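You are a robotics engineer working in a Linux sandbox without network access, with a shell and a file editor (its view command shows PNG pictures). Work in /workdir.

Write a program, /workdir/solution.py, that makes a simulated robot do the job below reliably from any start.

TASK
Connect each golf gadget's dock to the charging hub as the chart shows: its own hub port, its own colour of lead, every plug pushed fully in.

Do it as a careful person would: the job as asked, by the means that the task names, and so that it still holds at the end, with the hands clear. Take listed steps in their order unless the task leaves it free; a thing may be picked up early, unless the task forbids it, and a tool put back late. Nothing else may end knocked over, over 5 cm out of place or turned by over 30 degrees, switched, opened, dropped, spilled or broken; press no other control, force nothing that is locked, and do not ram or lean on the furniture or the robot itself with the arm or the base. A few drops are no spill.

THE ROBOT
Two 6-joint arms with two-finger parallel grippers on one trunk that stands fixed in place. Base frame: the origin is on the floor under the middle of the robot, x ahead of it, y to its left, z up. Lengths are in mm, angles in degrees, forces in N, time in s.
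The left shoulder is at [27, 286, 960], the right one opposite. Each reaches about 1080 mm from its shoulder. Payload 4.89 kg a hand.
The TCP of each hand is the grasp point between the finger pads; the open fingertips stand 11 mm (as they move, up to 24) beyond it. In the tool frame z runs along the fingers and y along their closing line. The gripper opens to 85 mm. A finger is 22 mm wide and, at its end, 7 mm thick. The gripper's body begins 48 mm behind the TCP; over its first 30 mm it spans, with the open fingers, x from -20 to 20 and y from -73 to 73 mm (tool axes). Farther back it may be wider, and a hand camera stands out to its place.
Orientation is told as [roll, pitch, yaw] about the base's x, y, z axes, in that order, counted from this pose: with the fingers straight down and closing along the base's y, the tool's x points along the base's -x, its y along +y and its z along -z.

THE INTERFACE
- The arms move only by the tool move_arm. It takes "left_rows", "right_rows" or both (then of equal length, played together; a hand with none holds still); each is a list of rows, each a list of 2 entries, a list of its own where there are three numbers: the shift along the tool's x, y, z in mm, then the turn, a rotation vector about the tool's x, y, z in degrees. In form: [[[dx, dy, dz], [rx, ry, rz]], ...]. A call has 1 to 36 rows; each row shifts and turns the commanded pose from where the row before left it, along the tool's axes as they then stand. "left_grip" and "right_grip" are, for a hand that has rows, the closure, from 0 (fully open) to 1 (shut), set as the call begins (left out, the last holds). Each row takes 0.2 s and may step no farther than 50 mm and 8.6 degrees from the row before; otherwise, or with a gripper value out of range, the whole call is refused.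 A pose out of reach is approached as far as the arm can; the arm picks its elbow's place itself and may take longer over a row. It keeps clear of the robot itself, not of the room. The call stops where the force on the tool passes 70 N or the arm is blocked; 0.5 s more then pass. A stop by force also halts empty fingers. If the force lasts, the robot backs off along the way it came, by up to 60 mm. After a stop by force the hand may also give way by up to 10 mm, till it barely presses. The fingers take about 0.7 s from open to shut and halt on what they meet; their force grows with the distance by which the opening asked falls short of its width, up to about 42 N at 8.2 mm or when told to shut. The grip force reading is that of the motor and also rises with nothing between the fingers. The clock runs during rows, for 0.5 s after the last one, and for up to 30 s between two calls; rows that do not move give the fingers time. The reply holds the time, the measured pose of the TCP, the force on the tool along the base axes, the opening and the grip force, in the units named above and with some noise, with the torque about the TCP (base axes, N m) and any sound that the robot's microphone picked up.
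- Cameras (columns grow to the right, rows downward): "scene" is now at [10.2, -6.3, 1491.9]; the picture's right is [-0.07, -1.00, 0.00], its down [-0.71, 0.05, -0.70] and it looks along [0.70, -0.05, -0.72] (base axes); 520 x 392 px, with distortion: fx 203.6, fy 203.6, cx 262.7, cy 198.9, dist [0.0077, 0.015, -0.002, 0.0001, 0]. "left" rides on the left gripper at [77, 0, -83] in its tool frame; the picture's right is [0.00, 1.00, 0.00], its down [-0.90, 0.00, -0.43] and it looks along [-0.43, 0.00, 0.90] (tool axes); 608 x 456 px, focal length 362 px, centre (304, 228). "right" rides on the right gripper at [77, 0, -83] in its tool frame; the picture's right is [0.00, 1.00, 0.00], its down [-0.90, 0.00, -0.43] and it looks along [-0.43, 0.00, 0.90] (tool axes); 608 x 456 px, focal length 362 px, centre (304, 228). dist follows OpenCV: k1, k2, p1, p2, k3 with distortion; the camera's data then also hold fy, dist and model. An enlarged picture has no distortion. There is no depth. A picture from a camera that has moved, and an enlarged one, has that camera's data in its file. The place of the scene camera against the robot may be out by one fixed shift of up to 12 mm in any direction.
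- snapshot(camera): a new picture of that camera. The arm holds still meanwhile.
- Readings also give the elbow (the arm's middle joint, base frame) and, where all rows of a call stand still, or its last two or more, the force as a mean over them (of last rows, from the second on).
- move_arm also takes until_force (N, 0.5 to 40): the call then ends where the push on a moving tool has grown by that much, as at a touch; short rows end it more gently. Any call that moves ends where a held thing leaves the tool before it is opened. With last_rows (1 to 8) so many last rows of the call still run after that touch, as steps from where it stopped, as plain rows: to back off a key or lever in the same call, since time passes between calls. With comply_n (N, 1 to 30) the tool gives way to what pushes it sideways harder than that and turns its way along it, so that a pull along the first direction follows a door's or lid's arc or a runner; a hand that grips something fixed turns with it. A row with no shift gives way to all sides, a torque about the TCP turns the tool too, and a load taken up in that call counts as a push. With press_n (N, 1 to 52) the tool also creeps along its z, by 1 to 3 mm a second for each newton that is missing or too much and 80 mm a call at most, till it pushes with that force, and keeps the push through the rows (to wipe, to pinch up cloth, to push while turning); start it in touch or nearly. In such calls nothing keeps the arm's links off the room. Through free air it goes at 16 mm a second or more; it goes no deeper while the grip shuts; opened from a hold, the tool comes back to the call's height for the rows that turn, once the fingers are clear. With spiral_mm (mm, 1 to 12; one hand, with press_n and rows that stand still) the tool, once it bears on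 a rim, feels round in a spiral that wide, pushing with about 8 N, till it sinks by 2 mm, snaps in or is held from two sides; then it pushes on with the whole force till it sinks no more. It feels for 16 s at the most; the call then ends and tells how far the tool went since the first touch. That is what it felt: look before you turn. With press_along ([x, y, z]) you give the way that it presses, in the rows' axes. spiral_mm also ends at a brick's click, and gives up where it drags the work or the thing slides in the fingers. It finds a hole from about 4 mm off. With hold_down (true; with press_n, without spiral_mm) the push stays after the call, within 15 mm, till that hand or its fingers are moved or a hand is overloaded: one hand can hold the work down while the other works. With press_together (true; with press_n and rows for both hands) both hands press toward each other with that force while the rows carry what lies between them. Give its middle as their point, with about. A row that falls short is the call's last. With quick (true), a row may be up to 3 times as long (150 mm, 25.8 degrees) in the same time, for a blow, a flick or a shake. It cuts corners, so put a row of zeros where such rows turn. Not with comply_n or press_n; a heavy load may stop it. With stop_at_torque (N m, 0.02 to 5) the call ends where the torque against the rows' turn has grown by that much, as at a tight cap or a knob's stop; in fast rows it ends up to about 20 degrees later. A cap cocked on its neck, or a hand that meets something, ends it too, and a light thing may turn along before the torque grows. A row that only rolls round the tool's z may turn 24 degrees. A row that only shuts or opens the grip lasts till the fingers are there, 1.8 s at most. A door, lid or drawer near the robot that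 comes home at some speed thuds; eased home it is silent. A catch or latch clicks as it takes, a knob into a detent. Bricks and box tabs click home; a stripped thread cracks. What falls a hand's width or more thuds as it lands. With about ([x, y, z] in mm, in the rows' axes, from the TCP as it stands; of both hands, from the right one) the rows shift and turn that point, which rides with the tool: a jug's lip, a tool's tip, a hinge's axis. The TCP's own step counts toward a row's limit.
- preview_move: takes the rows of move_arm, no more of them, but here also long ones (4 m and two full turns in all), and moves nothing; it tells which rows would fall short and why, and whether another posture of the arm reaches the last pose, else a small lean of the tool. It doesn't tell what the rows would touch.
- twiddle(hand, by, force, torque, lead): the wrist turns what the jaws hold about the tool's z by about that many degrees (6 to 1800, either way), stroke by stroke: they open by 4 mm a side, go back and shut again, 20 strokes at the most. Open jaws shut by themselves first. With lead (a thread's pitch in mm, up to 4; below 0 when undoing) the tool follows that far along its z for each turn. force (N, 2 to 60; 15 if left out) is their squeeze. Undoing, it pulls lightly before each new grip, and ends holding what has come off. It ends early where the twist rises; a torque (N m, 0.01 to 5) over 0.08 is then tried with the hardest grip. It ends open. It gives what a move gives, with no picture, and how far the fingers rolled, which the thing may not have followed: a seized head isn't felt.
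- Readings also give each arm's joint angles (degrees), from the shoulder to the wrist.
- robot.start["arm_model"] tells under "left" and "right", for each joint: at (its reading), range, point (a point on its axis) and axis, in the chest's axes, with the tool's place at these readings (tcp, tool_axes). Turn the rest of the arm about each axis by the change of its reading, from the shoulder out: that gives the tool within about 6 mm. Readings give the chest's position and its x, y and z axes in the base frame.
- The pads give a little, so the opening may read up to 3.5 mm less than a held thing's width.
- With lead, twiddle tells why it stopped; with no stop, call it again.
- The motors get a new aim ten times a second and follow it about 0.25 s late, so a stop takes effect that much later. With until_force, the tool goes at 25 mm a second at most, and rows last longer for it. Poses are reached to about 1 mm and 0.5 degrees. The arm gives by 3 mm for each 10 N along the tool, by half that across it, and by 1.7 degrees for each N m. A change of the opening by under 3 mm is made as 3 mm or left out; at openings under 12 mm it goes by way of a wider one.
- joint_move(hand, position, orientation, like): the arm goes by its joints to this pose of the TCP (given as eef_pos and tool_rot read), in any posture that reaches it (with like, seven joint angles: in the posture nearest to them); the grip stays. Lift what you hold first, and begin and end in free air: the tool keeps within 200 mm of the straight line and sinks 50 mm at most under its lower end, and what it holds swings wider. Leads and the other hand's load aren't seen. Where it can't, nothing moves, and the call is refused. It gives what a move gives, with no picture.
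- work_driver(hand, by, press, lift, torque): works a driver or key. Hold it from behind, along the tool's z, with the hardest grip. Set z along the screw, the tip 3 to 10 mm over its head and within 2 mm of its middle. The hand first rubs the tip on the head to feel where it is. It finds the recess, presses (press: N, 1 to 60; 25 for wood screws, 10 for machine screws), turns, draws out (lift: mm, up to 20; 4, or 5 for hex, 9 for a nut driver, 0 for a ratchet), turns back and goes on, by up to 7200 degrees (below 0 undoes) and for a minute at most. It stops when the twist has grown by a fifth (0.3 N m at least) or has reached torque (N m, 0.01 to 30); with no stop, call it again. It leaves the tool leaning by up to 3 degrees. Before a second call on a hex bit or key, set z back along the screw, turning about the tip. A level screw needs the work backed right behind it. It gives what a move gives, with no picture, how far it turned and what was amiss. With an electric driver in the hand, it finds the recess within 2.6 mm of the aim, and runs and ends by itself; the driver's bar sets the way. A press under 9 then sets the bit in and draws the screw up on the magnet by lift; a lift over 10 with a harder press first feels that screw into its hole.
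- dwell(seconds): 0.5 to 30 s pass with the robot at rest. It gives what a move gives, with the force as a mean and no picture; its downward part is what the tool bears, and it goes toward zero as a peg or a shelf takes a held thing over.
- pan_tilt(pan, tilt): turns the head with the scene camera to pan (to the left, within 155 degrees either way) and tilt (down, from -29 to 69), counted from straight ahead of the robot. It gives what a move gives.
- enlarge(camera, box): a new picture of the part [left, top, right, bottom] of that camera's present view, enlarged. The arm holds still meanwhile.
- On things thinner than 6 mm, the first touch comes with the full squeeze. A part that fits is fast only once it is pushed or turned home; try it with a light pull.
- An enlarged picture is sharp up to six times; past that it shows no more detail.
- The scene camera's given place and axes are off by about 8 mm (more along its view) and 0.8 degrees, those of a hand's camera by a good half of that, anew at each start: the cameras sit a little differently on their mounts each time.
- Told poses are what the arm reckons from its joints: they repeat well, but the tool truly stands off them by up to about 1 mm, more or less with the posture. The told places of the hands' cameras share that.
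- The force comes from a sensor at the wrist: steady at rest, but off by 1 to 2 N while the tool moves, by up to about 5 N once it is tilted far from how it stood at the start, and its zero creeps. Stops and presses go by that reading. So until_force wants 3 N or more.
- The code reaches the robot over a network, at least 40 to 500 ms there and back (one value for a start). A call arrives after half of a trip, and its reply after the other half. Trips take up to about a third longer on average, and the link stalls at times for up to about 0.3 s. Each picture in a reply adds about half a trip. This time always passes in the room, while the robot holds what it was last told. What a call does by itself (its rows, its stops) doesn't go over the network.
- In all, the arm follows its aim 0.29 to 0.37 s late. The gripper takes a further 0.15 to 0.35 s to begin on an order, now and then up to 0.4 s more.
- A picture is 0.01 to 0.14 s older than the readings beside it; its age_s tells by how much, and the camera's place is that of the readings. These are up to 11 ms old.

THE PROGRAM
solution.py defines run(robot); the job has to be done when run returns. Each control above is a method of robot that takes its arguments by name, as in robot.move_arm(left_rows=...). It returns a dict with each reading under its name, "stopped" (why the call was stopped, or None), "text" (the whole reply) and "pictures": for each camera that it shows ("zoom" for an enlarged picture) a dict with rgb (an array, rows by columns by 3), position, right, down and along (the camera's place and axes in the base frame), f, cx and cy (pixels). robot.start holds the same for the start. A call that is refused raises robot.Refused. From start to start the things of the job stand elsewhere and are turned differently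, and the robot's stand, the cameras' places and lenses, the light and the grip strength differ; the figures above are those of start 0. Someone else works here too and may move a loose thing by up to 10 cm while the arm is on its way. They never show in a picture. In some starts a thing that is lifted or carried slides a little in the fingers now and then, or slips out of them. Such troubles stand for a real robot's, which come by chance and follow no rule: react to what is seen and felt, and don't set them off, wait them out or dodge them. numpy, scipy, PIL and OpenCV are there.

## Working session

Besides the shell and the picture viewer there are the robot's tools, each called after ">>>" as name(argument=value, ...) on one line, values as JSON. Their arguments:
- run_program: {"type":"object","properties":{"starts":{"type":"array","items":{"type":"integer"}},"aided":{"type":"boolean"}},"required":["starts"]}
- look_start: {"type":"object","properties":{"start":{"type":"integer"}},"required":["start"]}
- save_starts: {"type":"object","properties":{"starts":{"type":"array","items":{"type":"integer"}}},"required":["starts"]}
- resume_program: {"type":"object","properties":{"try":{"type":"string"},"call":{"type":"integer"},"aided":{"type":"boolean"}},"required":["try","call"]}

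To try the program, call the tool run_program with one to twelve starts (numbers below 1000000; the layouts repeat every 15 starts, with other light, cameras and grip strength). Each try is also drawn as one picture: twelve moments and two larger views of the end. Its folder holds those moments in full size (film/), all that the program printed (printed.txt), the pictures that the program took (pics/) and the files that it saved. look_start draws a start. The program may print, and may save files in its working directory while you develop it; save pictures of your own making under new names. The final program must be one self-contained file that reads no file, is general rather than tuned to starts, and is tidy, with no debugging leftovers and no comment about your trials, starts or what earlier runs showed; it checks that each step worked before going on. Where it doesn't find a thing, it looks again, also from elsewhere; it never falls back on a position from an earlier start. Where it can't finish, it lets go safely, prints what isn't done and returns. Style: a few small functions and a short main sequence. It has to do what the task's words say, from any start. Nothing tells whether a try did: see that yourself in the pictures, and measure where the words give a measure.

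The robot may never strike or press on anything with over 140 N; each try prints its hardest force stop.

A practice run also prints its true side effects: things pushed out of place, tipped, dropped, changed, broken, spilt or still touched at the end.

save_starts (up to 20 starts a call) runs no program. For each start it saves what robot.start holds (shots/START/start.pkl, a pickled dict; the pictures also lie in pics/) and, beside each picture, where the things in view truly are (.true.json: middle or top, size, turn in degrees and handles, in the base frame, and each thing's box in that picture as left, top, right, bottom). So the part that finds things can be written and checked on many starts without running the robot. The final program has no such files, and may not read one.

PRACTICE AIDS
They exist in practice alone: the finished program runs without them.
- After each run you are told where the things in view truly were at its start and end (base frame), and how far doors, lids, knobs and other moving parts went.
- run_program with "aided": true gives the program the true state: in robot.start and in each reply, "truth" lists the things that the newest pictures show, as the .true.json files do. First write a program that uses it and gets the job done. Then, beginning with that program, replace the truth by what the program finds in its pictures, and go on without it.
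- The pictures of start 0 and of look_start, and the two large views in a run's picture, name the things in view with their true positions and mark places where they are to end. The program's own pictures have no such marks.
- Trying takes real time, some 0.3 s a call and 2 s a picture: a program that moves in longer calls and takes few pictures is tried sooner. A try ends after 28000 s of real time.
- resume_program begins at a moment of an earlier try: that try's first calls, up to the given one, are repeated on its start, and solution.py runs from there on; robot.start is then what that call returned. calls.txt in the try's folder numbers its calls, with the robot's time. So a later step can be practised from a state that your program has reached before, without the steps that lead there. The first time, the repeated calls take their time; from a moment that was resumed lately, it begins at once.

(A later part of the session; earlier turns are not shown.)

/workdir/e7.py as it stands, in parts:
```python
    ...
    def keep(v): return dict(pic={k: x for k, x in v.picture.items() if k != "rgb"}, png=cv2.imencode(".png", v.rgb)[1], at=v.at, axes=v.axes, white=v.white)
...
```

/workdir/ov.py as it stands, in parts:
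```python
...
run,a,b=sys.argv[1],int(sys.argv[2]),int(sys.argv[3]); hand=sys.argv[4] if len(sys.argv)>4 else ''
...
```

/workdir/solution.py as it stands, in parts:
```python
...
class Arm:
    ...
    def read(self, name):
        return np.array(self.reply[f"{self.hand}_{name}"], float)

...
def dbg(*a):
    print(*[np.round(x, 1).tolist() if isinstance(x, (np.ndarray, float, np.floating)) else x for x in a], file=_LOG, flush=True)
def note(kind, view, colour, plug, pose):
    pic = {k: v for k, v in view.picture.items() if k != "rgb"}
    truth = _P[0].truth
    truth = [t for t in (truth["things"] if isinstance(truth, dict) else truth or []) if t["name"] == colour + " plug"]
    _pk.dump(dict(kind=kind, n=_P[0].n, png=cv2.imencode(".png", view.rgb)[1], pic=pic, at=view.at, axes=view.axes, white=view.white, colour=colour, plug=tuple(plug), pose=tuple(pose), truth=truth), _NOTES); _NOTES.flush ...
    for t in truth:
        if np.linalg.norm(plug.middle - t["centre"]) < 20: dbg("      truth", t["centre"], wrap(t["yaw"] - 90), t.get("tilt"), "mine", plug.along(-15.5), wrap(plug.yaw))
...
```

```bash
cd /workdir && cat src/f_hold.py src/g_job.py dbg.py
```

```text
# ---------------------------------------------------------------- holding plugs

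class Hold(namedtuple("Hold", "arm front lean roll back")):
    """How a plug sits in a hand: its front in tool axes, the hand's lean and roll that make it level, and
    back, 0 if its barrel points away from the camera and 180 if toward it."""

    @classmethod
    def planned(cls, arm, lean, roll=0, back=0, rise=1.5):
        """The hold got on a lying plug with the fingertips this far above its underside."""
        axes = Pose(np.zeros(3), 0, lean, roll).axes
        tips = rise - HALF + abs(11 * np.sin(np.radians(lean))) + abs(19 * np.sin(np.radians(roll)))
        front = np.array([PINCH * np.cos(np.radians(back)), 0, -tips]) @ axes + [0, 0, FINGERTIP]
        return cls(arm, front, lean, roll, back)

    @property
    def facing(self):
        return -1 if self.back else 1

    def pose(self, plug):
        """The hand's pose at which the held plug would be this one."""
        pose = Pose(np.zeros(3), plug.yaw - self.back, self.lean + self.facing * plug.pitch, self.roll)
        return pose.moved(plug.front - pose.axes @ self.front)

    def poses(self, plug, margin=8):
        """The same for each way round that the wrist can go there, as far as the open hand has room."""
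        poses = [self.pose(plug._replace(yaw=self.back + wrap(plug.yaw - self.back) + turns)) for turns in (0, -360, 360)]
        return [pose for pose in poses if abs(pose.yaw) < 230 and possible(self.arm, pose, GAPE, margin)
                and reachable(self.arm.hand, pose.moved(CRUISE * UP))]

    def before(self, socket, gap, above=0.0):
        rig = self.arm.rig
        return self.pose(Plug(rig.sockets[socket] - gap * rig.inward + above * UP, rig.yaw))

    def suits(self, socket, margin=0.5):
        return not (self.back or self.roll) and 0 <= self.lean < 38 and possible(self.arm, self.before(socket, 0), margin=margin)

    @property
    def plug(self):
        pose, by_edges = self.arm.pose, self.arm.read("opening") > 15.5
        return Plug(pose.at + pose.axes @ self.front, pose.yaw + self.back, self.facing * (pose.lean - self.lean), 45 * by_edges)

    def holding(self, plug):
        """This hold, corrected to where the plug is."""
        pose = self.arm.pose
        return self._replace(front=(plug.front - pose.at) @ pose.axes, lean=pose.lean - self.facing * plug.pitch)

    @property
    def filled(self):
        """Whether the fingers are as far apart as a plug's faces or, if it lay rolled, its edges."""
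        return 11 < self.arm.read("opening") < 19.5


GRASPS = sorted((abs(skew) + abs(lean - 10) / 3 + 2 * abs(roll) + 8 * (8 - margin), skew, lean, roll, back, margin)
                for skew, lean, roll, back, margin
                in product((0, -12, 12, -22, 22), (10, 2, 24, 32, 42, -15), (0, -12, 12), (0, 180), (8, 3)))


def plan_grasp(arms, plug, rise=1.5, socket=None):
    """(cost, hold, pose) of the handiest grasp, one that suits the socket if that is given, or None.
    The closing fingers may have to turn the plug by a small skew."""
    for (cost, skew, lean, roll, back, margin), arm in product(GRASPS, arms):
        hold = Hold.planned(arm, lean, roll, back, rise)
        if socket is None or hold.suits(socket):
            for pose in hold.poses(plug.swung(plug.yaw + skew), margin):
                return cost, hold, pose
    return None


def measure(arm, colour, plug, hover):
    """Flies to the hover pose and measures the plug from there and from aside; None if it isn't there."""
    sides = [hover.moved(way * hover.axes[:, 1] + lift * UP) for lift, way in product((10, 70, 130), (110, -110))]
    sides += [hover._replace(yaw=hover.yaw + way).moved(lift * UP) for lift, way in product((40, 100), (70, -70))]
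    side = next((pose for pose in sides if possible(arm, pose, GAPE, margin=20)), hover.moved(100 * UP))
    arm.fly(side, opening=GAPE)
    views = [arm.zoom(plug.middle, 120)]
    arm.move(hover.moved(max(side.at[2] - hover.at[2] - 10, 0) * UP), hover)
    views.append(arm.zoom(plug.middle, 120))
    plug, share = locate_plug(views, colour, plug)
    dbg("   hover", arm.rig.local(plug.middle), np.array(plug[1:]), round(share, 2))
    for view in views: note("hover", view, colour, plug, arm.pose)
    plug = plug._replace(pitch=plug.pitch + PITCH_BIAS)
    on_table = arm.rig.world([0, 0, HALF + abs(11 * plug.axes[2, 0])])
    if plug.middle[2] < on_table[2] + 1.2:
        plug = plug._replace(front=plug.front - plug.middle + views[1].on_plane(views[1].project(plug.middle), on_table))
    return plug if share > 0.55 else None


def inspect(hold, colour):
    """The hold as the hand's camera shows it, or None if the fingers have no such plug."""
    if not hold.filled:
        return None
    view = hold.arm.zoom(hold.plug.middle, 75)
    plug, share = fit_plug([view], colour, hold.plug, (4, 1, 0.01, 0.01, 0.01, 0.01))
    dbg("   inspect", (plug.front - hold.plug.front) @ plug.axes, round(share, 2)); note("inspect", view, colour, plug, hold.arm.pose)
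    return hold.holding(plug) if share > 0.3 else None


def lower(arm, goal):
    """Lowers the open fingers the last bit to the goal; False if they stay short of it. Where one of them comes to rest
    on a neighbour of the plug, they spread under a light push, which rakes that out of the way."""
    for _ in range(3):
        arm.settle(goal.moved(20 * UP))
        if arm.move(goal, step=3, until_force=8) or arm.pose.at[2] < goal.at[2] + 2.5:
            return True
        if arm.pose.at[2] > goal.at[2] + 15 or not possible(arm, goal, 2 * GAPE):
            break
        for opening in np.linspace(GAPE, 2 * GAPE, 4):
            arm.call(STILL, opening, press_n=6)
        arm.move(goal.moved(20 * UP))
        arm.grip(GAPE)
    return False


def close_on(hold, colour, plug, goal):
    """Takes the open fingers down to the goal and shuts them on the plug. Gives the hold, or None after letting go."""
    arm = hold.arm
    over = goal.moved(max(arm.pose.at[2] - goal.at[2] - 15, 30) * UP)
    if arm.move(over, goal.moved(22 * UP), step=10, until_force=10) and lower(arm, goal):
        arm.grip(0)
        hold = inspect(hold.holding(plug.swung(arm.pose.yaw + hold.back)), colour)
        if hold:
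            return hold
    let_go(arm)
    return None


def let_go(arm):
    arm.grip(GAPE)
    back = -4 * turn("z", arm.pose.yaw)[:, 0]
    arm.move(arm.pose.moved(back + 3 * UP), arm.pose.moved(back + 55 * UP), until_force=20)


def carry(hold, *poses):
    """Moves with the plug, stopping if its cord snags; False if it did or if the plug is gone."""
    return hold.arm.move(*poses, step=20, until_force=12) and hold.filled


def push_home(hold, socket, shift):
    """Pushes the held plug at the socket before it, aiming off by shift; the hardest push is kept for a barrel that has
    sunk into the hole. If it snaps in, it is pressed to the bottom and released, and this gives True."""
    arm, rig = hold.arm, hold.arm.rig
    arm.settle(hold.before(socket, 15).moved(shift))
    arm.move(hold.before(socket, -4).moved(shift), step=1.2, until_force=6)
    heard, touch, bent = arm.reply["text"], hold.plug.front, 0
    for force in (20, 32, 46):
        sunk, gap = (hold.plug.front - touch) @ rig.inward, (rig.sockets[socket] - hold.plug.front) @ rig.inward
        dbg("   push", force, rig.local(hold.plug.front) - SOCKETS[socket])
        if gap > BARREL + 6 or not hold.filled or (force > 32 and sunk < 1.5 and gap > 4):
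            break
        bent = arm.press(force, rig.inward)
        if "snap" in heard + arm.reply["text"]:
            bent = arm.press(max(force, 26), rig.inward)
            dbg("   snapped", force, rig.local(hold.plug.front) - SOCKETS[socket])
            arm.grip(GAPE)
            arm.move(arm.pose.moved(-bent * rig.inward))
            return True
    arm.move(arm.pose.moved(-(bent + 12) * rig.inward), step=3)
    return False


def is_home(arm, colour, socket):
    """Whether the hand's camera shows a plug of this colour fully in the socket. It goes by the plug's rear,
    since the glossy face mirrors its front."""
    home = Plug(arm.rig.sockets[socket], arm.rig.yaw)
    view = arm.zoom(home.middle, 100)
    plug, share = fit_plug([view], colour, home, (3, 1, 0.01, 1, 0.5, 3), upto=-6)
    dbg("   seated", (plug.front - home.front) @ home.axes, round(share, 2)); note("seated", view, colour, plug, arm.pose)
    depth, aside, _ = (plug.front - home.front) @ home.axes
    return share > 0.4 and -1.5 < depth < 6 and abs(aside) < 3


# ---------------------------------------------------------------- the job

class Table:
    """The leads on the table: where they are to go, what the hands' cameras last showed of them, which plugs are in,
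    which sockets may hold a plug that isn't fully in, and where taking a plug has done no good."""

    def __init__(self, arms, wiring):
        self.arms, self.wiring, self.rig, self.seated = arms, wiring, arms[0].rig, arms[0].seated
        self.views, self.doubtful, self.failed = {}, set(), []

    def park(self):
        for arm in self.arms:
            arm.park()

    def look(self, x=-80, y=370):
        self.park()
        for arm in self.arms:
            arm.fly(Pose(arm.rig.world([x, y * SIDE[arm.hand], 320]), arm.rig.yaw), opening=85)
            self.views[arm] = arm.look()
            arm.park()

    def check(self, sockets):
        """Looks at these seated plugs from several sides; those that never show as fully in become doubtful."""
        unseen = set(sockets)
        self.park()
        for (y, lean), arm in product(((20, 8), (120, 8), (60, 22)), self.arms):
            if unseen:
                arm.fly(aim(arm.rig.world([80, SIDE[arm.hand] * y, 76]), 280, arm.rig.yaw, lean), opening=85)
                unseen = {socket for socket in unseen if not is_home(arm, self.seated[socket], socket)}
                arm.park()
        dbg(" checked", sorted(sockets), "unseen", unseen)
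        for socket in unseen:
            del self.seated[socket]
        self.doubtful |= unseen

    def anchor(self, colour):
        """The socket that holds the other end of this lead, if any."""
        return next((socket for socket, own in self.seated.items() if own == colour), None)

    def loose_plugs(self, colour):
        """(plug, support) for the loose plugs of a colour in the last views."""
        found = []
        for arm, view in self.views.items():
            seated = view.project(arm.rig.sockets[list(self.seated)] - BODY / 2 * arm.rig.inward)
            found += [(plug, share) for plug, share in find_plugs(view, colour, arm.rig)
                      if all(np.linalg.norm(seated - view.project(plug.middle), axis=1) * view.pixel_size(plug.middle) > 14)]
        return found

    def places(self, colours):
        """Where these colours show in the last views, taken to lie on the table, in the rig's frame."""
        places = [np.full((1, 3), 1000.0)]
        for (arm, view), colour in product(self.views.items(), colours):
            seen = arm.rig.local(view.on_plane(np.argwhere(view.mask(colour))[:, ::-1], arm.rig.world([0, 0, 3])))
            places.append(seen[SIDE[arm.hand] * seen[:, 1] > -30])
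        return np.vstack(places)

    def room(self, colours, points, besides=()):
        """How far these points lie from the leads of these colours and from the places besides, as seen from above."""
        clutter = np.vstack([self.places(colours), *map(self.rig.local, besides)])
        return cKDTree(clutter[:, :2]).query(self.rig.local(np.array(points))[..., :2])[0]

    def loose_leads(self, but):
        taken = self.doubtful | set(self.seated)
        return [colour for colour, sockets in self.wiring.items() if colour not in but and taken.isdisjoint(sockets)]

    def lies_on(self, upper, lower):
        """Whether a close look shows a loose lead lying on another: more often over it than under it, or, on one that
        was laid out from its socket and so over all the rest, anywhere."""
        for arm, view in self.views.items():
            touching = cv2.dilate(solid(view.mask(upper), 50), np.ones((7, 7))) & solid(view.mask(lower), 50)
            points = view.on_plane(np.argwhere(touching)[:, ::-1], arm.rig.world([0, 0, 5]))
            points = points[arm.rig.on_table(points)]
            if len(points) > 10:
                middle = (points.min(axis=0) + points.max(axis=0)) / 2
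                close = arm.zoom(middle, min(1.4 * np.ptp(points, axis=0).max() + 120, 330))
                allowed = underpasses(close, upper, lower, middle) if self.anchor(lower) is None else 0
                dbg(" cross", upper, "over", lower, underpasses(close, lower, upper, middle), "under", underpasses(close, upper, lower, middle))
                if underpasses(close, lower, upper, middle) > allowed:
                    return True
        return False

    def in_the_way(self, colour, spared):
        """The loose lead that has to go before this one is taken, or None: the topmost of those that lie on it, or
        about the hub, where it would shut them in. The spared ones stay."""
        first = colour
        for other in self.loose_leads([colour, *spared]):
            x, y, _ = self.places([other]).T
            if np.sum((x < 75) & (abs(y) < 175)) > 80:
                first = other
                dbg(" in front", other, np.sum((x < 75) & (abs(y) < 175)))
        for _ in range(2):
            upper = next((other for other in self.loose_leads([first, *spared]) if self.lies_on(other, first)), None)
            if upper is None:
                break
            first = upper
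        return first if first != colour else None

    def choose(self, colour, socket):
        """(plug, rise, socket it can go to directly) for the loose plug that is best to take, or None.
        If the last views show none, the hands look from other places."""
        for place in (None, (-120, 180), (0, 470), (-190, 330)):
            if place:
                self.look(*place)
            choices = []
            for plug, share in self.loose_plugs(colour):
                room = self.room(set(HUES) - {colour}, plug.along(np.arange(-28, 0, 8))).min()
                failures = sum(np.linalg.norm((plug.middle - failed)[:2]) < 20 for failed in self.failed)
                rise = 5.0 if room < 18 or failures % 2 else 1.5
                trouble = 60 * failures + 6 * max(22 - room, 0) + 150 * (1 - share)
                for target, detour in ((socket, 0), (None, 80)):
                    plan = failures < 3 and plan_grasp(self.arms, plug, rise, target)
                    choices += [(trouble + detour + plan[0], plug, rise, target)] if plan else []
            dbg(" choices", [(round(c[0]), self.rig.local(c[1].middle).round().tolist(), round(c[1].yaw), c[2], c[3]) for c in choices])
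            if choices:
                return min(choices, key=lambda choice: choice[0])[1:]
        return None

    def clear_spots(self, colour, origin, wish):
< truncated 116 characters >st."""
        x, y = np.mgrid[-110:241:10, -700:701:10].reshape(2, -1)
        middles = self.rig.world(np.column_stack([x, y, np.full_like(x, HALF)]))
        short = np.linalg.norm((wish - origin)[:2]) - np.linalg.norm((middles - origin)[:, :2], axis=1)
        fit = (-20 < short) & (short < 120) & ((x < -20) | (abs(y) > 300)) & self.rig.on_table(middles, 80)
        spots = [Plug.about(middle, heading(middle - origin)) for middle in middles[fit]]
        room = self.room(set(HUES) - {colour}, [spot.along(np.arange(-70, 11, 8)) for spot in spots], self.failed).min(axis=1)
        crossed = np.sum(self.room(self.loose_leads([colour]), np.linspace(middles[fit], origin, 30)) < 12, axis=0)
        costs = abs(short) / 12 + np.maximum(220 - abs(y), 0) / 3 + np.sum((middles - wish)[:, :2] ** 2, axis=1) / 40 ** 2
        return [spots[k] for k in np.argsort(costs[fit] + crossed - np.minimum(room, 45))]

    def free_lane(self, hand, colour):
        """The near and the far end of the strip on this hand's side of the table that the other leads leave freest."""
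        sides = SIDE[hand] * (TABLE_EDGE[hand] - np.array([95, 170, 245]))
        lanes = [self.rig.world([[-75, y, 0], [220, y, 0]]) for y in sides]
        return max(lanes, key=lambda lane: np.minimum(self.room(set(HUES) - {colour}, np.linspace(*lane, 12)), 90).sum())


def take(table, colour, socket):
    """Takes a loose plug of this colour, by a hold that suits the socket if there is one. Gives the hold or None."""
    plug, rise, target = table.choose(colour, socket) or (None, 0, 0)
    if plug is None:
        return None
    _, hold, hover = plan_grasp(table.arms, plug, rise, target)
    dbg(" take", hold.arm.hand, hover.at, np.array(hover[1:]), hold.back)
    seen = measure(hold.arm, colour, plug, hover.moved(80 * UP))
    plan = seen and (plan_grasp([hold.arm], seen, rise, target) or plan_grasp([hold.arm], seen, rise))
    if plan:
        _, hold, goal = plan
        if np.abs(np.subtract(goal[1:], hover[1:])).max() > 15:
            hold.arm.fly(goal.moved(80 * UP))
    hold = plan and close_on(hold, colour, seen, goal)
    if not hold:
        table.failed.append(plug.middle)
    return hold


def landing_pose(table, hold, colour, goal, wish):
    """The pose from which the hanging lead's far end just touches a clear spot near the wished one, or None."""
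    arm, behind = hold.arm, -turn("z", goal.yaw + hold.back)[:, 0]
    for spot, lean in product(table.clear_spots(colour, goal.at + 35 * behind, wish), (goal.lean, 0)):
        pose = goal._replace(at=spot.along(BARREL) - SAG * behind + HANG * UP, lean=lean)
        if SIDE[arm.hand] * arm.rig.local(spot.middle)[1] > 0 and possible(arm, pose.moved(35 * UP)):
            dbg(" far", arm.rig.local(spot.along(BARREL)), spot.yaw)
            return pose
    return None


def bring(table, hold, colour, goal, wish):
    """Carries the plug to the goal. If the lead's other end is loose, the whole lead is first lifted clear of the table
    and that end is landed near the wished place. False if the plug was lost, or snagged and was laid down again."""
    arm, rig, start = hold.arm, hold.arm.rig, hold.arm.pose
    x, y, _ = rig.local(start.at)
    landing = table.anchor(colour) is None and landing_pose(table, hold, colour, goal, wish)
    if landing:
        hanging = carry(hold, start.moved((CRUISE - 20) * UP), landing.moved(35 * UP)) and arm.call(STILL * 3)
        arrived = hanging and carry(hold, landing, goal)
    else:
        arrived = carry(hold, start.moved(25 * UP), start._replace(at=rig.world([-70, y if x > 0 else 0.8 * y, 115])), goal)
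    if arrived:
        return True
    if hold.filled:
        height = max(arm.pose.at[2] - start.at[2], 0)
        outward = np.clip(0.8 * (height - 120), 0, max(TABLE_EDGE[arm.hand] - 150 - abs(y), 0))
        rest = start.moved(SIDE[arm.hand] * outward * rig.left)
        arm.move(rest.moved(min(height, 120) * UP), rest, step=20, until_force=12)
        table.failed.append(hold.plug.middle)
    let_go(arm)
    return False


def lay_aside(table, hold, colour, socket):
    """Lays the held plug down on a clear spot from which it can be taken straight to the socket; False if it didn't get
    there. A lead that is loose at both ends goes in a free lane, turned so that the slack bows away from the edge."""
    arm, rig, anchor, side = hold.arm, hold.arm.rig, table.anchor(colour), SIDE[hold.arm.hand]
    if anchor is None:
        origin, wish = table.free_lane(arm.hand, colour)
    else:
        origin = rig.sockets[anchor] - 70 * rig.inward
        wish = origin + 290 * side * rig.left
    spots = (spot.swung(spot.yaw + 25 * side * (anchor is None)) for spot in table.clear_spots(colour, origin, wish))
    poses = (pose for spot in spots for pose in hold.poses(spot) if plan_grasp(table.arms, spot, socket=socket))
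    rest = next(poses, None)
    dbg(" rest", rest and rig.local(rest.at), rest and rest.yaw)
    if rest and not bring(table, hold, colour, rest.moved(70 * UP), origin):
        return False
    arm.move(rest or arm.pose.moved(-150 * UP), step=8, until_force=6)
    let_go(arm)
    return rest is not None


def move_away(table, colour):
    """Lays a loose lead aside, if it can. Should it have to be moved again, its other end is the first choice."""
    port = table.wiring[colour][0]
    hold = take(table, colour, port)
    if not hold:
        return False
    laid = lay_aside(table, hold, colour, port)
    table.failed.append(hold.plug.middle)
    return laid


def unplug(table, colour, socket):
    """Draws the plug out of this socket, if there is one, by the hand nearer to its dock. Gives the hold or None."""
    table.doubtful.discard(socket)
    seated = table.seated.pop(socket, None)
    arms = sorted(table.arms, key=lambda arm: -SIDE[arm.hand] * SOCKETS[table.wiring[colour][1], 1])
    hold = next((hold for hold in (Hold.planned(arm, lean) for arm in arms for lean in (10, 24)) if hold.suits(socket)), None)
    if hold is None:
        raise NotFound("no hand reaches a socket")
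    arm, rig = hold.arm, hold.arm.rig
    plug = Plug(rig.sockets[socket], rig.yaw)
    plug = measure(arm, colour, plug, hold.before(socket, 0, 80)) or plug
    hold = close_on(hold, colour, plug, hold.pose(Plug(plug.front, rig.yaw)))
    if hold:
        arm.move(arm.pose.moved(-25 * rig.inward), step=2)
    elif seated:
        table.seated[socket] = seated
    return hold


def plug_in(table, hold, colour, socket):
    """Puts the held plug into the socket, or else lays it down where it can be taken again."""
    arm, rig = hold.arm, hold.arm.rig
    if hold.suits(socket):
        y = SOCKETS[socket, 1]
        goal, wish = hold.pose(Plug(rig.world([-35, y, 105]), rig.yaw)), rig.world([-70, y + 320 * SIDE[arm.hand], 0])
        if not bring(table, hold, colour, goal, wish):
            return
        for left, up in PROBES:
            seen = carry(hold, hold.before(socket, 22)) and inspect(hold, colour)
            if not seen or not seen.suits(socket, -1):
                break
            hold = seen
            if push_home(hold, socket, left * rig.left + up * UP):
                let_go(arm)
                table.seated[socket] = colour
                if not is_home(arm, colour, socket):
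                    table.check([socket])
                return
        dbg(" FAILED")
        arm.move(hold.before(socket, 30), hold.before(socket, 40, 40), step=10, until_force=25)
    if hold.filled:
        lay_aside(table, hold, colour, socket)
    else:
        let_go(arm)


def next_plug(table, colour, socket, misses):
    """Gets hold of a plug for this socket, or for the hub's where a lead whose loose end can't be brought in has to be
    taken by its seated end and laid out anew. Gives (hold or None, socket)."""
    if socket in table.doubtful:
        return unplug(table, colour, socket), socket
    if misses >= 3 and table.anchor(colour) is not None:
        return unplug(table, colour, table.anchor(colour)), table.wiring[colour][0]
    return take(table, colour, socket), socket


def clear_way(table, colour):
    """Lays aside the leads that are in this one's way, each of them once, and leaves fresh views of the table."""
    tried, spared = [], []
    table.look()
    while other := table.in_the_way(colour, spared):
        dbg("==", other, "away")
        tried.append(other)
        if move_away(table, other) or tried.count(other) == 3:
            spared.append(other)
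        table.look()


def connect(table, colour):
    """Plugs a lead into its sockets, the hub's first."""
    misses = 0
    for _ in range(10):
        empty = [socket for socket in table.wiring[colour] if socket not in table.seated]
        if not empty:
            break
        clear_way(table, colour)
        dbg("==", colour, empty[0])
        hold, socket = next_plug(table, colour, empty[0], misses)
        if hold:
            plug_in(table, hold, colour, socket)
        misses = 0 if socket in table.seated else misses + 1


def find_rig(robot, first):
    """The rig as the scene camera shows it; the head turns from place to place till it is found."""
    for x, y in ((800, 0), (800, 250), (800, -250), (600, 0), (1000, 0))[first:]:
        target = np.array([x, y, 800.0])
        robot.pan_tilt(pan=float(heading(target)), tilt=42)
        scene = View(robot.snapshot(camera="scene")["pictures"]["scene"])
        rig = spot_rig(View(enlarged(robot, "scene", scene, target, 800)), target)
        if rig:
            return rig
    raise NotFound("the hub and the docks were not found")


def calibrate(arm, rig):
    """Lets a hand measure the rig and its own camera's mount from several sides; False if too few rings showed."""
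    side, sightings = SIDE[arm.hand], []
    arm.rig, arm.mount = rig, np.zeros(6)
    for distance, yaw, lean, y in ((300, 0, 22, 0), (240, -35, 30, 40), (240, 35, 30, -20), (230, 0, 0, 0),
                                   (210, 0, 42, 50), (200, 0, 20, -50)):
        arm.move(aim(arm.rig.world([20, side * y, 25]), distance, arm.rig.yaw + side * yaw, lean), opening=85)
        view = arm.look()
        rig = arm.rig if sightings else spot_rig(view, arm.rig.world([40, 0, 50]))
        rings = rig and find_rings(view, rig, 12)
        if rings:
            sightings.append((view.picture, rings))
            arm.rig, arm.mount = adjust(rig, sightings)
    arm.park()
    dbg(arm.rig.origin, arm.rig.yaw, arm.mount, [len(rings) for _, rings in sightings])
    return sum(len(rings) for _, rings in sightings) >= 20


def survey(robot, arms):
    """Finds the hub and the docks with the arms out of the way, then measures them with each hand."""
    for first in range(3):
        for arm in arms:
            arm.move(Pose(np.array([480.0, 600.0 * SIDE[arm.hand], 1080.0]), 0.0))
        rig = find_rig(robot, first)
        if all(calibrate(arm, rig) for arm in arms):
            return
    raise NotFound("the sockets could not be measured")


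def stand_clear(arm):
    """Sets down whatever the hand still holds and takes it out of the way."""
    if arm.read("opening") < GAPE - 5:
        arm.move(arm.pose.moved(-500 * UP), step=15, until_force=6)
        let_go(arm)
    if arm.rig:
        arm.park()


def connect_all(table):
    """Connects the leads and looks them over; what is then missing gets two more rounds."""
    for _ in range(3):
        for colour in table.wiring:
            connect(table, colour)
        table.check(list(table.seated))
        if len(table.seated) == len(SOCKETS):
            break
        table.failed.clear()


def run(robot):
    seated = {}
    arms = [Arm(robot, hand, seated) for hand in SIDE]
    try:
        survey(robot, arms)
        connect_all(Table(arms, in_order(read_chart(arms))))
    except (NotFound, robot.Refused) as trouble:
        print("Stopped:", trouble)
    for arm in arms:
        stand_clear(arm)
    undone = [colour for colour in HUES if list(seated.values()).count(colour) < 2]
    print("Not connected: " + ", ".join(undone) if undone else "All leads are connected.")


# ---- development wrapper
import pickle as _pk, time as _time, traceback as _tb
_LOG = open("debug.txt", "w"); _NOTES = open("notes.pkl", "wb"); _P = [None]; _LIMIT = 1e9
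def dbg(*a):
    print(*[np.round(x, 1).tolist() if isinstance(x, (np.ndarray, float, np.floating)) else x for x in a], file=_LOG, flush=True)
def note(kind, view, colour, plug, pose):
    pic = {k: v for k, v in view.picture.items() if k != "rgb"}
    truth = _P[0].truth
    truth = [t for t in (truth["things"] if isinstance(truth, dict) else truth or []) if t["name"] == colour + " plug"]
    _pk.dump(dict(kind=kind, n=_P[0].n, png=cv2.imencode(".png", view.rgb)[1], pic=pic, at=view.at, axes=view.axes, white=view.white, colour=colour, plug=tuple(plug), pose=tuple(pose), truth=truth), _NOTES); _NOTES.flush()
    for t in truth:
        if np.linalg.norm(plug.middle - t["centre"]) < 20: dbg("      truth", t["centre"], wrap(t["yaw"] - 90), t.get("tilt"), "mine", plug.along(-15.5), wrap(plug.yaw))
def film(robot, colour=None, arm=None):
    if colour: return
    return
    enlarged(robot, "scene", View(_P[0].scene), np.array((720, 0, 780), float), 1000)
    truth = _P[0].truth
    for t in (truth["things"] if isinstance(truth, dict) else truth or []):
        if colour and t["name"] == colour + " plug": dbg("      hang", t["centre"] - arm.pose.at, t.get("tilt"), "z", t["centre"][2])
class _Proxy:
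    def __init__(s, r): s._r = r; s.start = r.start; s.Refused = r.Refused; s.n = 0; s.truth = r.start.get("truth"); _P[0] = s
    def __getattr__(s, name):
        f = getattr(s._r, name)
        def g(**k):
            if s.n >= _LIMIT: raise KeyError("limit")
            out = f(**k); s.n += 1
            if out.get("truth") is not None and out.get("pictures"): s.truth = out["truth"]
            if name == "snapshot" and k["camera"] == "scene": s.scene = out["pictures"]["scene"]
            if name == "move_arm":
                h = "left" if "left_rows" in k else "right"
                extra = [l for l in out["text"].split("\n") if l and not l.startswith(("left_", "right_", "chest", "head", "time_s", "left joints", "right joints"))]
                dbg(f"  #{s.n} t={out['time_s']:.0f}", h[0], len(k[h + '_rows']), " ".join(f"{a[-7:]}={np.round(b, 2).tolist()}" for a, b in k.items() if not a.endswith(("rows", "along"))), out[h + "_eef_pos"], out[h + "_tool_rot"], "F", out[h + "_wrist_force"], "w", out[h + "_opening"], "STOP" if out["stopped"] else "", [e.replace("; the commanded pose is now the measured one", "").replace("stopped in ", "")[:130] for e in extra] or "")
            else:
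                dbg(f"  #{s.n}", name, k)
            return out
        return g
_run = run
def run(robot):
    t = _time.time()
    try: _run(_Proxy(robot))
    except Exception: dbg(_tb.format_exc()); print(_tb.format_exc()[-300:])
    dbg("real", _time.time() - t, "cpu", _time.process_time())
```

```bash
cd /workdir && cat > strip.py <<'EOF'
"""Builds the final solution.py from src/ without dbg()/note() calls."""
import ast, glob, re, builtins
src = "".join(open(f).read() for f in sorted(glob.glob("src/[a-z]_*.py")))
def is_dbg(n):
    if isinstance(n, ast.Expr) and isinstance(n.value, ast.Call) and getattr(n.value.func, "id", "") in ("dbg", "note", "film"): return True
    return isinstance(n, ast.For) and all(is_dbg(b) for b in n.body)
tree = ast.parse(src)
drop = set(); keep = set()
for n in ast.walk(tree):
    if isinstance(n, ast.stmt) and is_dbg(n): drop |= set(range(n.lineno, n.end_lineno + 1))
def walk(n):
    for c in ast.iter_child_nodes(n):
        if isinstance(c, ast.stmt) and is_dbg(c): continue
        if isinstance(c, ast.stmt): keep.add(c.lineno)
        walk(c)
walk(tree)
assert not (drop & keep), drop & keep
out = "".join(l for i, l in enumerate(src.splitlines(True), 1) if i not in drop).rstrip() + "\n"
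t = ast.parse(out)
assert not re.search(r"\b(dbg|note|film)\(", out)
# unused / undefined names
loads = {n.id for n in ast.walk(t) if isinstance(n, ast.Name) and isinstance(n.ctx, ast.Load)} | {n.attr for n in ast.walk(t) if isinstance(n, ast.Attribute)}
stores = {n.id for n in ast.walk(t) if isinstance(n, ast.Name) and isinstance(n.ctx, ast.Store)}
defs = {n.name for n in ast.walk(t) if isinstance(n, (ast.FunctionDef, ast.ClassDef))}
imports = {(a.asname or a.name) for n in ast.walk(t) if isinstance(n, (ast.Import, ast.ImportFrom)) for a in n.names}
args = {n.arg for n in ast.walk(t) if isinstance(n, ast.arg)} | {n.name for n in ast.walk(t) if isinstance(n, ast.ExceptHandler)}
print("unused:", sorted((stores | defs | imports) - loads))
print("undefined:", sorted({n.id for n in ast.walk(t) if isinstance(n, ast.Name) and isinstance(n.ctx, ast.Load)} - stores - defs - imports - args - set(dir(builtins))))
for f in ast.walk(t):
    if isinstance(f, ast.FunctionDef):
        l = {n.id for n in ast.walk(f) if isinstance(n, ast.Name) and isinstance(n.ctx, ast.Load)}
        s = {n.id for n in ast.walk(f) if isinstance(n, ast.Name) and isinstance(n.ctx, ast.Store)} | {a.arg for a in f.args.args}
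        if s - l - {"_", "self", "cls"}: print("  ", f.name, sorted(s - l - {"_", "self", "cls"}))
open("solution.py", "w").write(out)
print(len(out.splitlines()), "lines; longest", max(map(len, out.splitlines())))
EOF
python3 strip.py && cp solution.py bak/final_024.py; ls runs | tail -14; ls runs/024_start102; cat ov.py; cat t_cross.py | head -30
```

```text
unused: ['_', '__init__']
undefined: []
1139 lines; longest 133
023_start84
023_start99
024_start102
024_start110
024_start111
024_start114
024_start126
024_start76
024_start85
024_start86
024_start87
024_start89
024_start95
024_start96
calls.txt
debug.txt
film
film.png
notes.pkl
pics
printed.txt
solution.py
# ov.py run first last [hand] : overview snapshots between two calls
import sys,re,cv2,numpy as np,glob
run,a,b=sys.argv[1],int(sys.argv[2]),int(sys.argv[3]); hand=sys.argv[4] if len(sys.argv)>4 else ''
step=int(sys.argv[5]) if len(sys.argv)>5 else 1
ims=[]
for f in sorted(glob.glob(f'runs/{run}/pics/*.png'),key=lambda f:int(f.split('/')[-1].split('_')[0])):
    n,k=f.split('/')[-1][:-4].split('_')
    im=None
    if a<=int(n)<=b and (k==hand or (hand in('','both') and k in('left','right'))): im=cv2.imread(f)[::-1,::-1].copy()
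    if a<=int(n)<=b and hand=='scene' and k=='zoom':
        im=cv2.imread(f)
        if im.shape[1]!=520: im=None
    if im is not None: cv2.putText(im,n,(5,22),0,0.8,(0,0,255),2); ims.append(im)
ims=ims[::step][:9]; print(len(ims))
ims=[cv2.resize(i,(540,405)) for i in ims]
while len(ims)%3: ims.append(ims[0]*0)
cv2.imwrite('v/ov.png',np.vstack([np.hstack(ims[i:i+3]) for i in range(0,len(ims),3)]))
from notes import *
def pieces(view, colour, other):
    marks, _ = ndimage.label(view.mask(colour), np.ones((3, 3)))
    near = cv2.dilate(cv2.morphologyEx(view.mask(other), cv2.MORPH_OPEN, np.ones((2, 2))), np.ones((9, 9))) > 0
    return sum(np.sum(marks == mark) > 25 for mark in np.unique(marks[near]) if mark)
def pic(f):
    j=json.load(open(f[:-4]+'.json')); j=j.get('camera_data',j)
    return View(dict(j,position=np.array(j['position']),rgb=cv2.imread(f)[...,::-1].copy()))
if __name__=='__main__':
  for run in sys.argv[1:]:
    for hand in SIDE:
        fs=sorted(glob.glob(f'{run}/pics/*_{hand}.png'),key=lambda f:int(f.split('/')[-1].split('_')[0]))
        for f in fs[7:11]:
            v=pic(f)
            if abs(v.at[2]-1143)>6: continue
            out=[(a[:3],pieces(v,a,b),b[:3],pieces(v,b,a)) for a,b in combinations(HUES,2)]
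            out=[o for o in out if o[1]+o[3]>=2]
            if out: print(f[5:],out)
```

```bash
cd /workdir && python3 summ.py runs/024_start102; grep -n "choices\|==\|snapshot" runs/024_start102/debug.txt | sed -n 1,200p | cut -c1-200
```

```text
024_start102 paway: T R | r2: T p S20 | r5: T p p S32 | y3: T p p S32 | gaway: N N N N | gaway: N N N N | gaway: N N N N | y9: T p S20 | gaway: T touch RAKE touch RAKE R | b4: T p S20 | b7: T p S20 | p1: T p p S32 | p8: T i-2 p p S32 | g0: T p S20 | g6: T h0.6 i-4 i-4 p p S32 CHK | real 2310.6

4:  #4 snapshot {'camera': 'scene'}
7:  #7 snapshot {'camera': 'left'}
9:  #9 snapshot {'camera': 'left'}
11:  #11 snapshot {'camera': 'left'}
13:  #13 snapshot {'camera': 'left'}
15:  #15 snapshot {'camera': 'left'}
17:  #17 snapshot {'camera': 'left'}
21:  #20 snapshot {'camera': 'right'}
23:  #22 snapshot {'camera': 'right'}
25:  #24 snapshot {'camera': 'right'}
27:  #26 snapshot {'camera': 'right'}
29:  #28 snapshot {'camera': 'right'}
31:  #30 snapshot {'camera': 'right'}
46:  #44 snapshot {'camera': 'left'}
50:  #46 snapshot {'camera': 'left'}
51:  #47 snapshot {'camera': 'right'}
53:== purple away
54: choices [(6, [-98.0, -173.0, 5.0], 203, 1.5, 1), (83, [-98.0, -173.0, 5.0], 203, 1.5, None), (4, [-79.0, -216.0, 5.0], 202, 1.5, 1), (84, [-79.0, -216.0, 5.0], 202, 1.5, None)]
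76:  #64 snapshot {'camera': 'left'}
77:  #65 snapshot {'camera': 'right'}
78:== red 2
79: choices [(16, [9.0, 218.0, 6.0], 197, 1.5, 2), (81, [9.0, 218.0, 6.0], 197, 1.5, None), (81, [22.0, 173.0, 6.0], 197, 1.5, None)]
114:  #92 snapshot {'camera': 'left'}
115:  #93 snapshot {'camera': 'right'}
116:== red 5
117: choices [(6, [-128.0, 196.0, 6.0], 46, 1.5, 5), (81, [-128.0, 196.0, 6.0], 46, 1.5, None)]
149:  #117 snapshot {'camera': 'left'}
150:  #118 snapshot {'camera': 'right'}
153:== yellow 3
154: choices [(45, [-32.0, -357.0, 5.0], 192, 5.0, 3), (125, [-32.0, -357.0, 5.0], 192, 5.0, None), (1, [-25.0, -403.0, 5.0], 190, 1.5, 3), (81, [-25.0, -403.0, 5.0], 190, 1.5, None)]
191:  #147 snapshot {'camera': 'left'}
192:  #148 snapshot {'camera': 'right'}
194:== green away
195: choices []
197:  #150 snapshot {'camera': 'left'}
200:  #153 snapshot {'camera': 'right'}
202: choices []
204:  #156 snapshot {'camera': 'left'}
207:  #159 snapshot {'camera': 'right'}
209: choices []
211:  #162 snapshot {'camera': 'left'}
214:  #165 snapshot {'camera': 'right'}
216: choices []
217:  #167 snapshot {'camera': 'left'}
218:  #168 snapshot {'camera': 'right'}
220:== green away
221: choices []
223:  #170 snapshot {'camera': 'left'}
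226:  #173 snapshot {'camera': 'right'}
228: choices []
230:  #176 snapshot {'camera': 'left'}
233:  #179 snapshot {'camera': 'right'}
235: choices []
237:  #182 snapshot {'camera': 'left'}
240:  #185 snapshot {'camera': 'right'}
242: choices []
243:  #187 snapshot {'camera': 'left'}
244:  #188 snapshot {'camera': 'right'}
246:== green away
247: choices []
249:  #190 snapshot {'camera': 'left'}
252:  #193 snapshot {'camera': 'right'}
254: choices []
256:  #196 snapshot {'camera': 'left'}
259:  #199 snapshot {'camera': 'right'}
261: choices []
263:  #202 snapshot {'camera': 'left'}
266:  #205 snapshot {'camera': 'right'}
268: choices []
269:  #207 snapshot {'camera': 'left'}
270:  #208 snapshot {'camera': 'right'}
271:== yellow 9
272: choices [(78, [-69.0, -267.0, 5.0], 290, 5.0, 9), (154, [-69.0, -267.0, 5.0], 290, 5.0, None)]
303:  #232 snapshot {'camera': 'left'}
304:  #233 snapshot {'camera': 'right'}
306:== green away
307: choices [(1, [-115.0, -281.0, 5.0], 273, 1.5, 0), (81, [-115.0, -281.0, 5.0], 273, 1.5, None), (0, [-94.0, -287.0, 5.0], 261, 1.5, 0), (80, [-94.0, -287.0, 5.0], 261, 1.5, None)]
346:  #267 snapshot {'camera': 'left'}
347:  #268 snapshot {'camera': 'right'}
348:== blue 4
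349: choices [(2, [-58.0, 381.0, 6.0], 182, 1.5, 4), (82, [-58.0, 381.0, 6.0], 182, 1.5, None), (13, [-57.0, 334.0, 6.0], 183, 1.5, 4), (81, [-57.0, 334.0, 6.0], 183, 1.5, None)]
384:  #295 snapshot {'camera': 'left'}
385:  #296 snapshot {'camera': 'right'}
386:== blue 7
387: choices [(6, [-73.0, 229.0, 6.0], 68, 1.5, 7), (81, [-73.0, 229.0, 6.0], 68, 1.5, None)]
417:  #319 snapshot {'camera': 'left'}
418:  #320 snapshot {'camera': 'right'}
419:== purple 1
420: choices [(0, [-60.0, -564.0, 5.0], 243, 1.5, 1), (80, [-60.0, -564.0, 5.0], 243, 1.5, None)]
456:  #347 snapshot {'camera': 'left'}
457:  #348 snapshot {'camera': 'right'}
458:== purple 8
459: choices [(7, [-26.0, -246.0, 5.0], 256, 1.5, 8), (82, [-26.0, -246.0, 5.0], 256, 1.5, None)]
493:  #374 snapshot {'camera': 'left'}
494:  #375 snapshot {'camera': 'right'}
495:== green 0
496: choices [(1, [-80.0, -321.0, 5.0], 158, 1.5, 0), (81, [-80.0, -321.0, 5.0], 158, 1.5, None), (107, [203.0, -379.0, 5.0], -1, 5.0, 0), (187, [203.0, -379.0, 5.0], -1, 5.0, None)]
529:  #400 snapshot {'camera': 'left'}
530:  #401 snapshot {'camera': 'right'}
531:== green 6
532: choices [(27, [-45.0, -239.0, 3.0], 257, 1.5, 6), (80, [-45.0, -239.0, 3.0], 257, 1.5, None)]
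```

```bash
cd /workdir && ls runs/024_start102/pics | sed -n 1,200p | tr '\n' ' '; cat notes.py; cat runs/024_start102/pics/$(ls runs/024_start102/pics | grep right.json | sed -n 12p)
```

```text
000_left.json 000_left.png 000_right.json 000_right.png 000_scene.json 000_scene.png 005_scene.json 005_scene.png 006_zoom.json 006_zoom.png 008_left.json 008_left.png 011_left.json 011_left.png 014_left.json 014_left.png 016_left.json 016_left.png 020_left.json 020_left.png 023_left.json 023_left.png 027_right.json 027_right.png 030_right.json 030_right.png 033_right.json 033_right.png 036_right.json 036_right.png 039_right.json 039_right.png 042_right.json 042_right.png 046_zoom.json 046_zoom.png 047_zoom.json 047_zoom.png 048_zoom.json 048_zoom.png 049_zoom.json 049_zoom.png 050_zoom.json 050_zoom.png 051_zoom.json 051_zoom.png 053_zoom.json 053_zoom.png 054_zoom.json 054_zoom.png 055_zoom.json 055_zoom.png 056_zoom.json 056_zoom.png 058_left.json 058_left.png 061_left.json 061_left.png 062_right.json 062_right.png 065_zoom.json 065_zoom.png 067_zoom.json 067_zoom.png 073_zoom.json 073_zoom.png 084_left.json 084_left.png 085_right.json 085_right.png 087_zoom.json 087_zoom.png 090_zoom.json 090_zoom.png 098_zoom.json 098_zoom.png 105_zoom.json 105_zoom.png 115_zoom.json 115_zoom.png 117_left.json 117_left.png 118_right.json 118_right.png 121_zoom.json 121_zoom.png 123_zoom.json 123_zoom.png 128_zoom.json 128_zoom.png 132_zoom.json 132_zoom.png 143_zoom.json 143_zoom.png 145_left.json 145_left.png 146_right.json 146_right.png 147_zoom.json 147_zoom.png 150_zoom.json 150_zoom.png 152_zoom.json 152_zoom.png 157_zoom.json 157_zoom.png 165_zoom.json 165_zoom.png 177_zoom.json 177_zoom.png 179_left.json 179_left.png 180_right.json 180_right.png 182_left.json 182_left.png 185_right.json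 185_right.png 188_left.json 188_left.png 192_right.json 192_right.png 195_left.json 195_left.png 198_right.json 198_right.png 200_left.json 200_left.png 201_right.json 201_right.png 203_left.json 203_left.png 206_right.json 206_right.png 210_left.json 210_left.png 213_right.json 213_right.png 216_left.json 216_left.png 219_right.json 219_right.png 221_left.json 221_left.png 222_right.json 222_right.png 224_left.json 224_left.png 228_right.json 228_right.png 231_left.json 231_left.png 234_right.json 234_right.png 237_left.json 237_left.png 240_right.json 240_right.png 242_left.json 242_left.png 243_right.json 243_right.png 246_zoom.json 246_zoom.png 248_zoom.json 248_zoom.png 254_zoom.json 254_zoom.png 257_zoom.json 257_zoom.png 267_zoom.json 267_zoom.png 269_left.json 269_left.png 270_right.json 270_right.png 272_zoom.json 272_zoom.png 274_zoom.json 274_zoom.png 298_zoom.json 298_zoom.png 307_left.json 307_left.png 308_right.json 308_right.png 310_zoom.json 310_zoom.png 312_zoom.json 312_zoom.png 317_zoom.json 317_zoom.png 324_zoom.json 324_zoom.png 335_zoom.json 335_zoom.png 337_left.json 337_left.png 338_right.json 338_right.png import pickle,glob,json,sys
exec(''.join(open(f).read() for f in sorted(glob.glob('/workdir/src/[a-z]_*.py'))))
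np.set_printoptions(suppress=True,linewidth=200,precision=2)
def load(run):
    out=[]
    with open(run+'/notes.pkl','rb') as f:
        while True:
            try: n=pickle.load(f)
            except EOFError: break
            v=View(dict(n['pic'],rgb=cv2.imdecode(n['png'],1)),white=n.get('white')); v.at,v.axes=n['at'],n['axes']
            n['view']=v; n['plug']=Plug(*n['plug']); n['pose']=Pose(*n['pose']); n['run']=run; out.append(n)
    return out
def draw(n,plug=None,mask=None):
    v=n['view']; im=v.rgb.copy()
    if mask is not None:
        for e in edge_pixels(mask).astype(int): im[e[1],e[0]]=(255,0,255)
    for o in outlines(v,plug or n['plug']): cv2.polylines(im,[o.round().astype(np.int32)],True,(0,255,255),1)
    im=np.ascontiguousarray(im[::-1,::-1,::-1]); cv2.putText(im,f"{n['run'][-9:]} #{n['n']}",(5,22),0,0.7,(0,0,255),2)
    return im
def sheet(ims,out,cols=4,size=(420,315)):
    ims=[cv2.resize(i,size,interpolation=cv2.INTER_AREA) for i in ims]
    while len(ims)%cols: ims.append(ims[0]*0)
    cv2.imwrite(out,np.vstack([np.hstack(ims[i:i+cols]) for i in range(0,len(ims),cols)]))
{"position": [580.2, -325.1, 1139.8], "right": [-0.0002, 1.0, 0.0038], "down": [0.9007, -0.0015, 0.4344], "along": [0.4344, 0.0035, -0.9007], "f": 362.1, "cx": 304.0, "cy": 228.0, "age_s": 0.046}
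```

```bash
cd /workdir && python3 - <<'EOF'
import cv2,numpy as np
ims=[]
for n in ('180_right','185_right','192_right','198_right','243_right','270_right'):
    im=cv2.imread(f'runs/024_start102/pics/{n}.png')[::-1,::-1].copy(); cv2.putText(im,n,(5,22),0,0.8,(0,0,255),2); ims.append(im)
cv2.imwrite('v/ov.png',np.vstack([np.hstack(ims[:3]),np.hstack(ims[3:])]))
EOF
```

```text
(no output)
```

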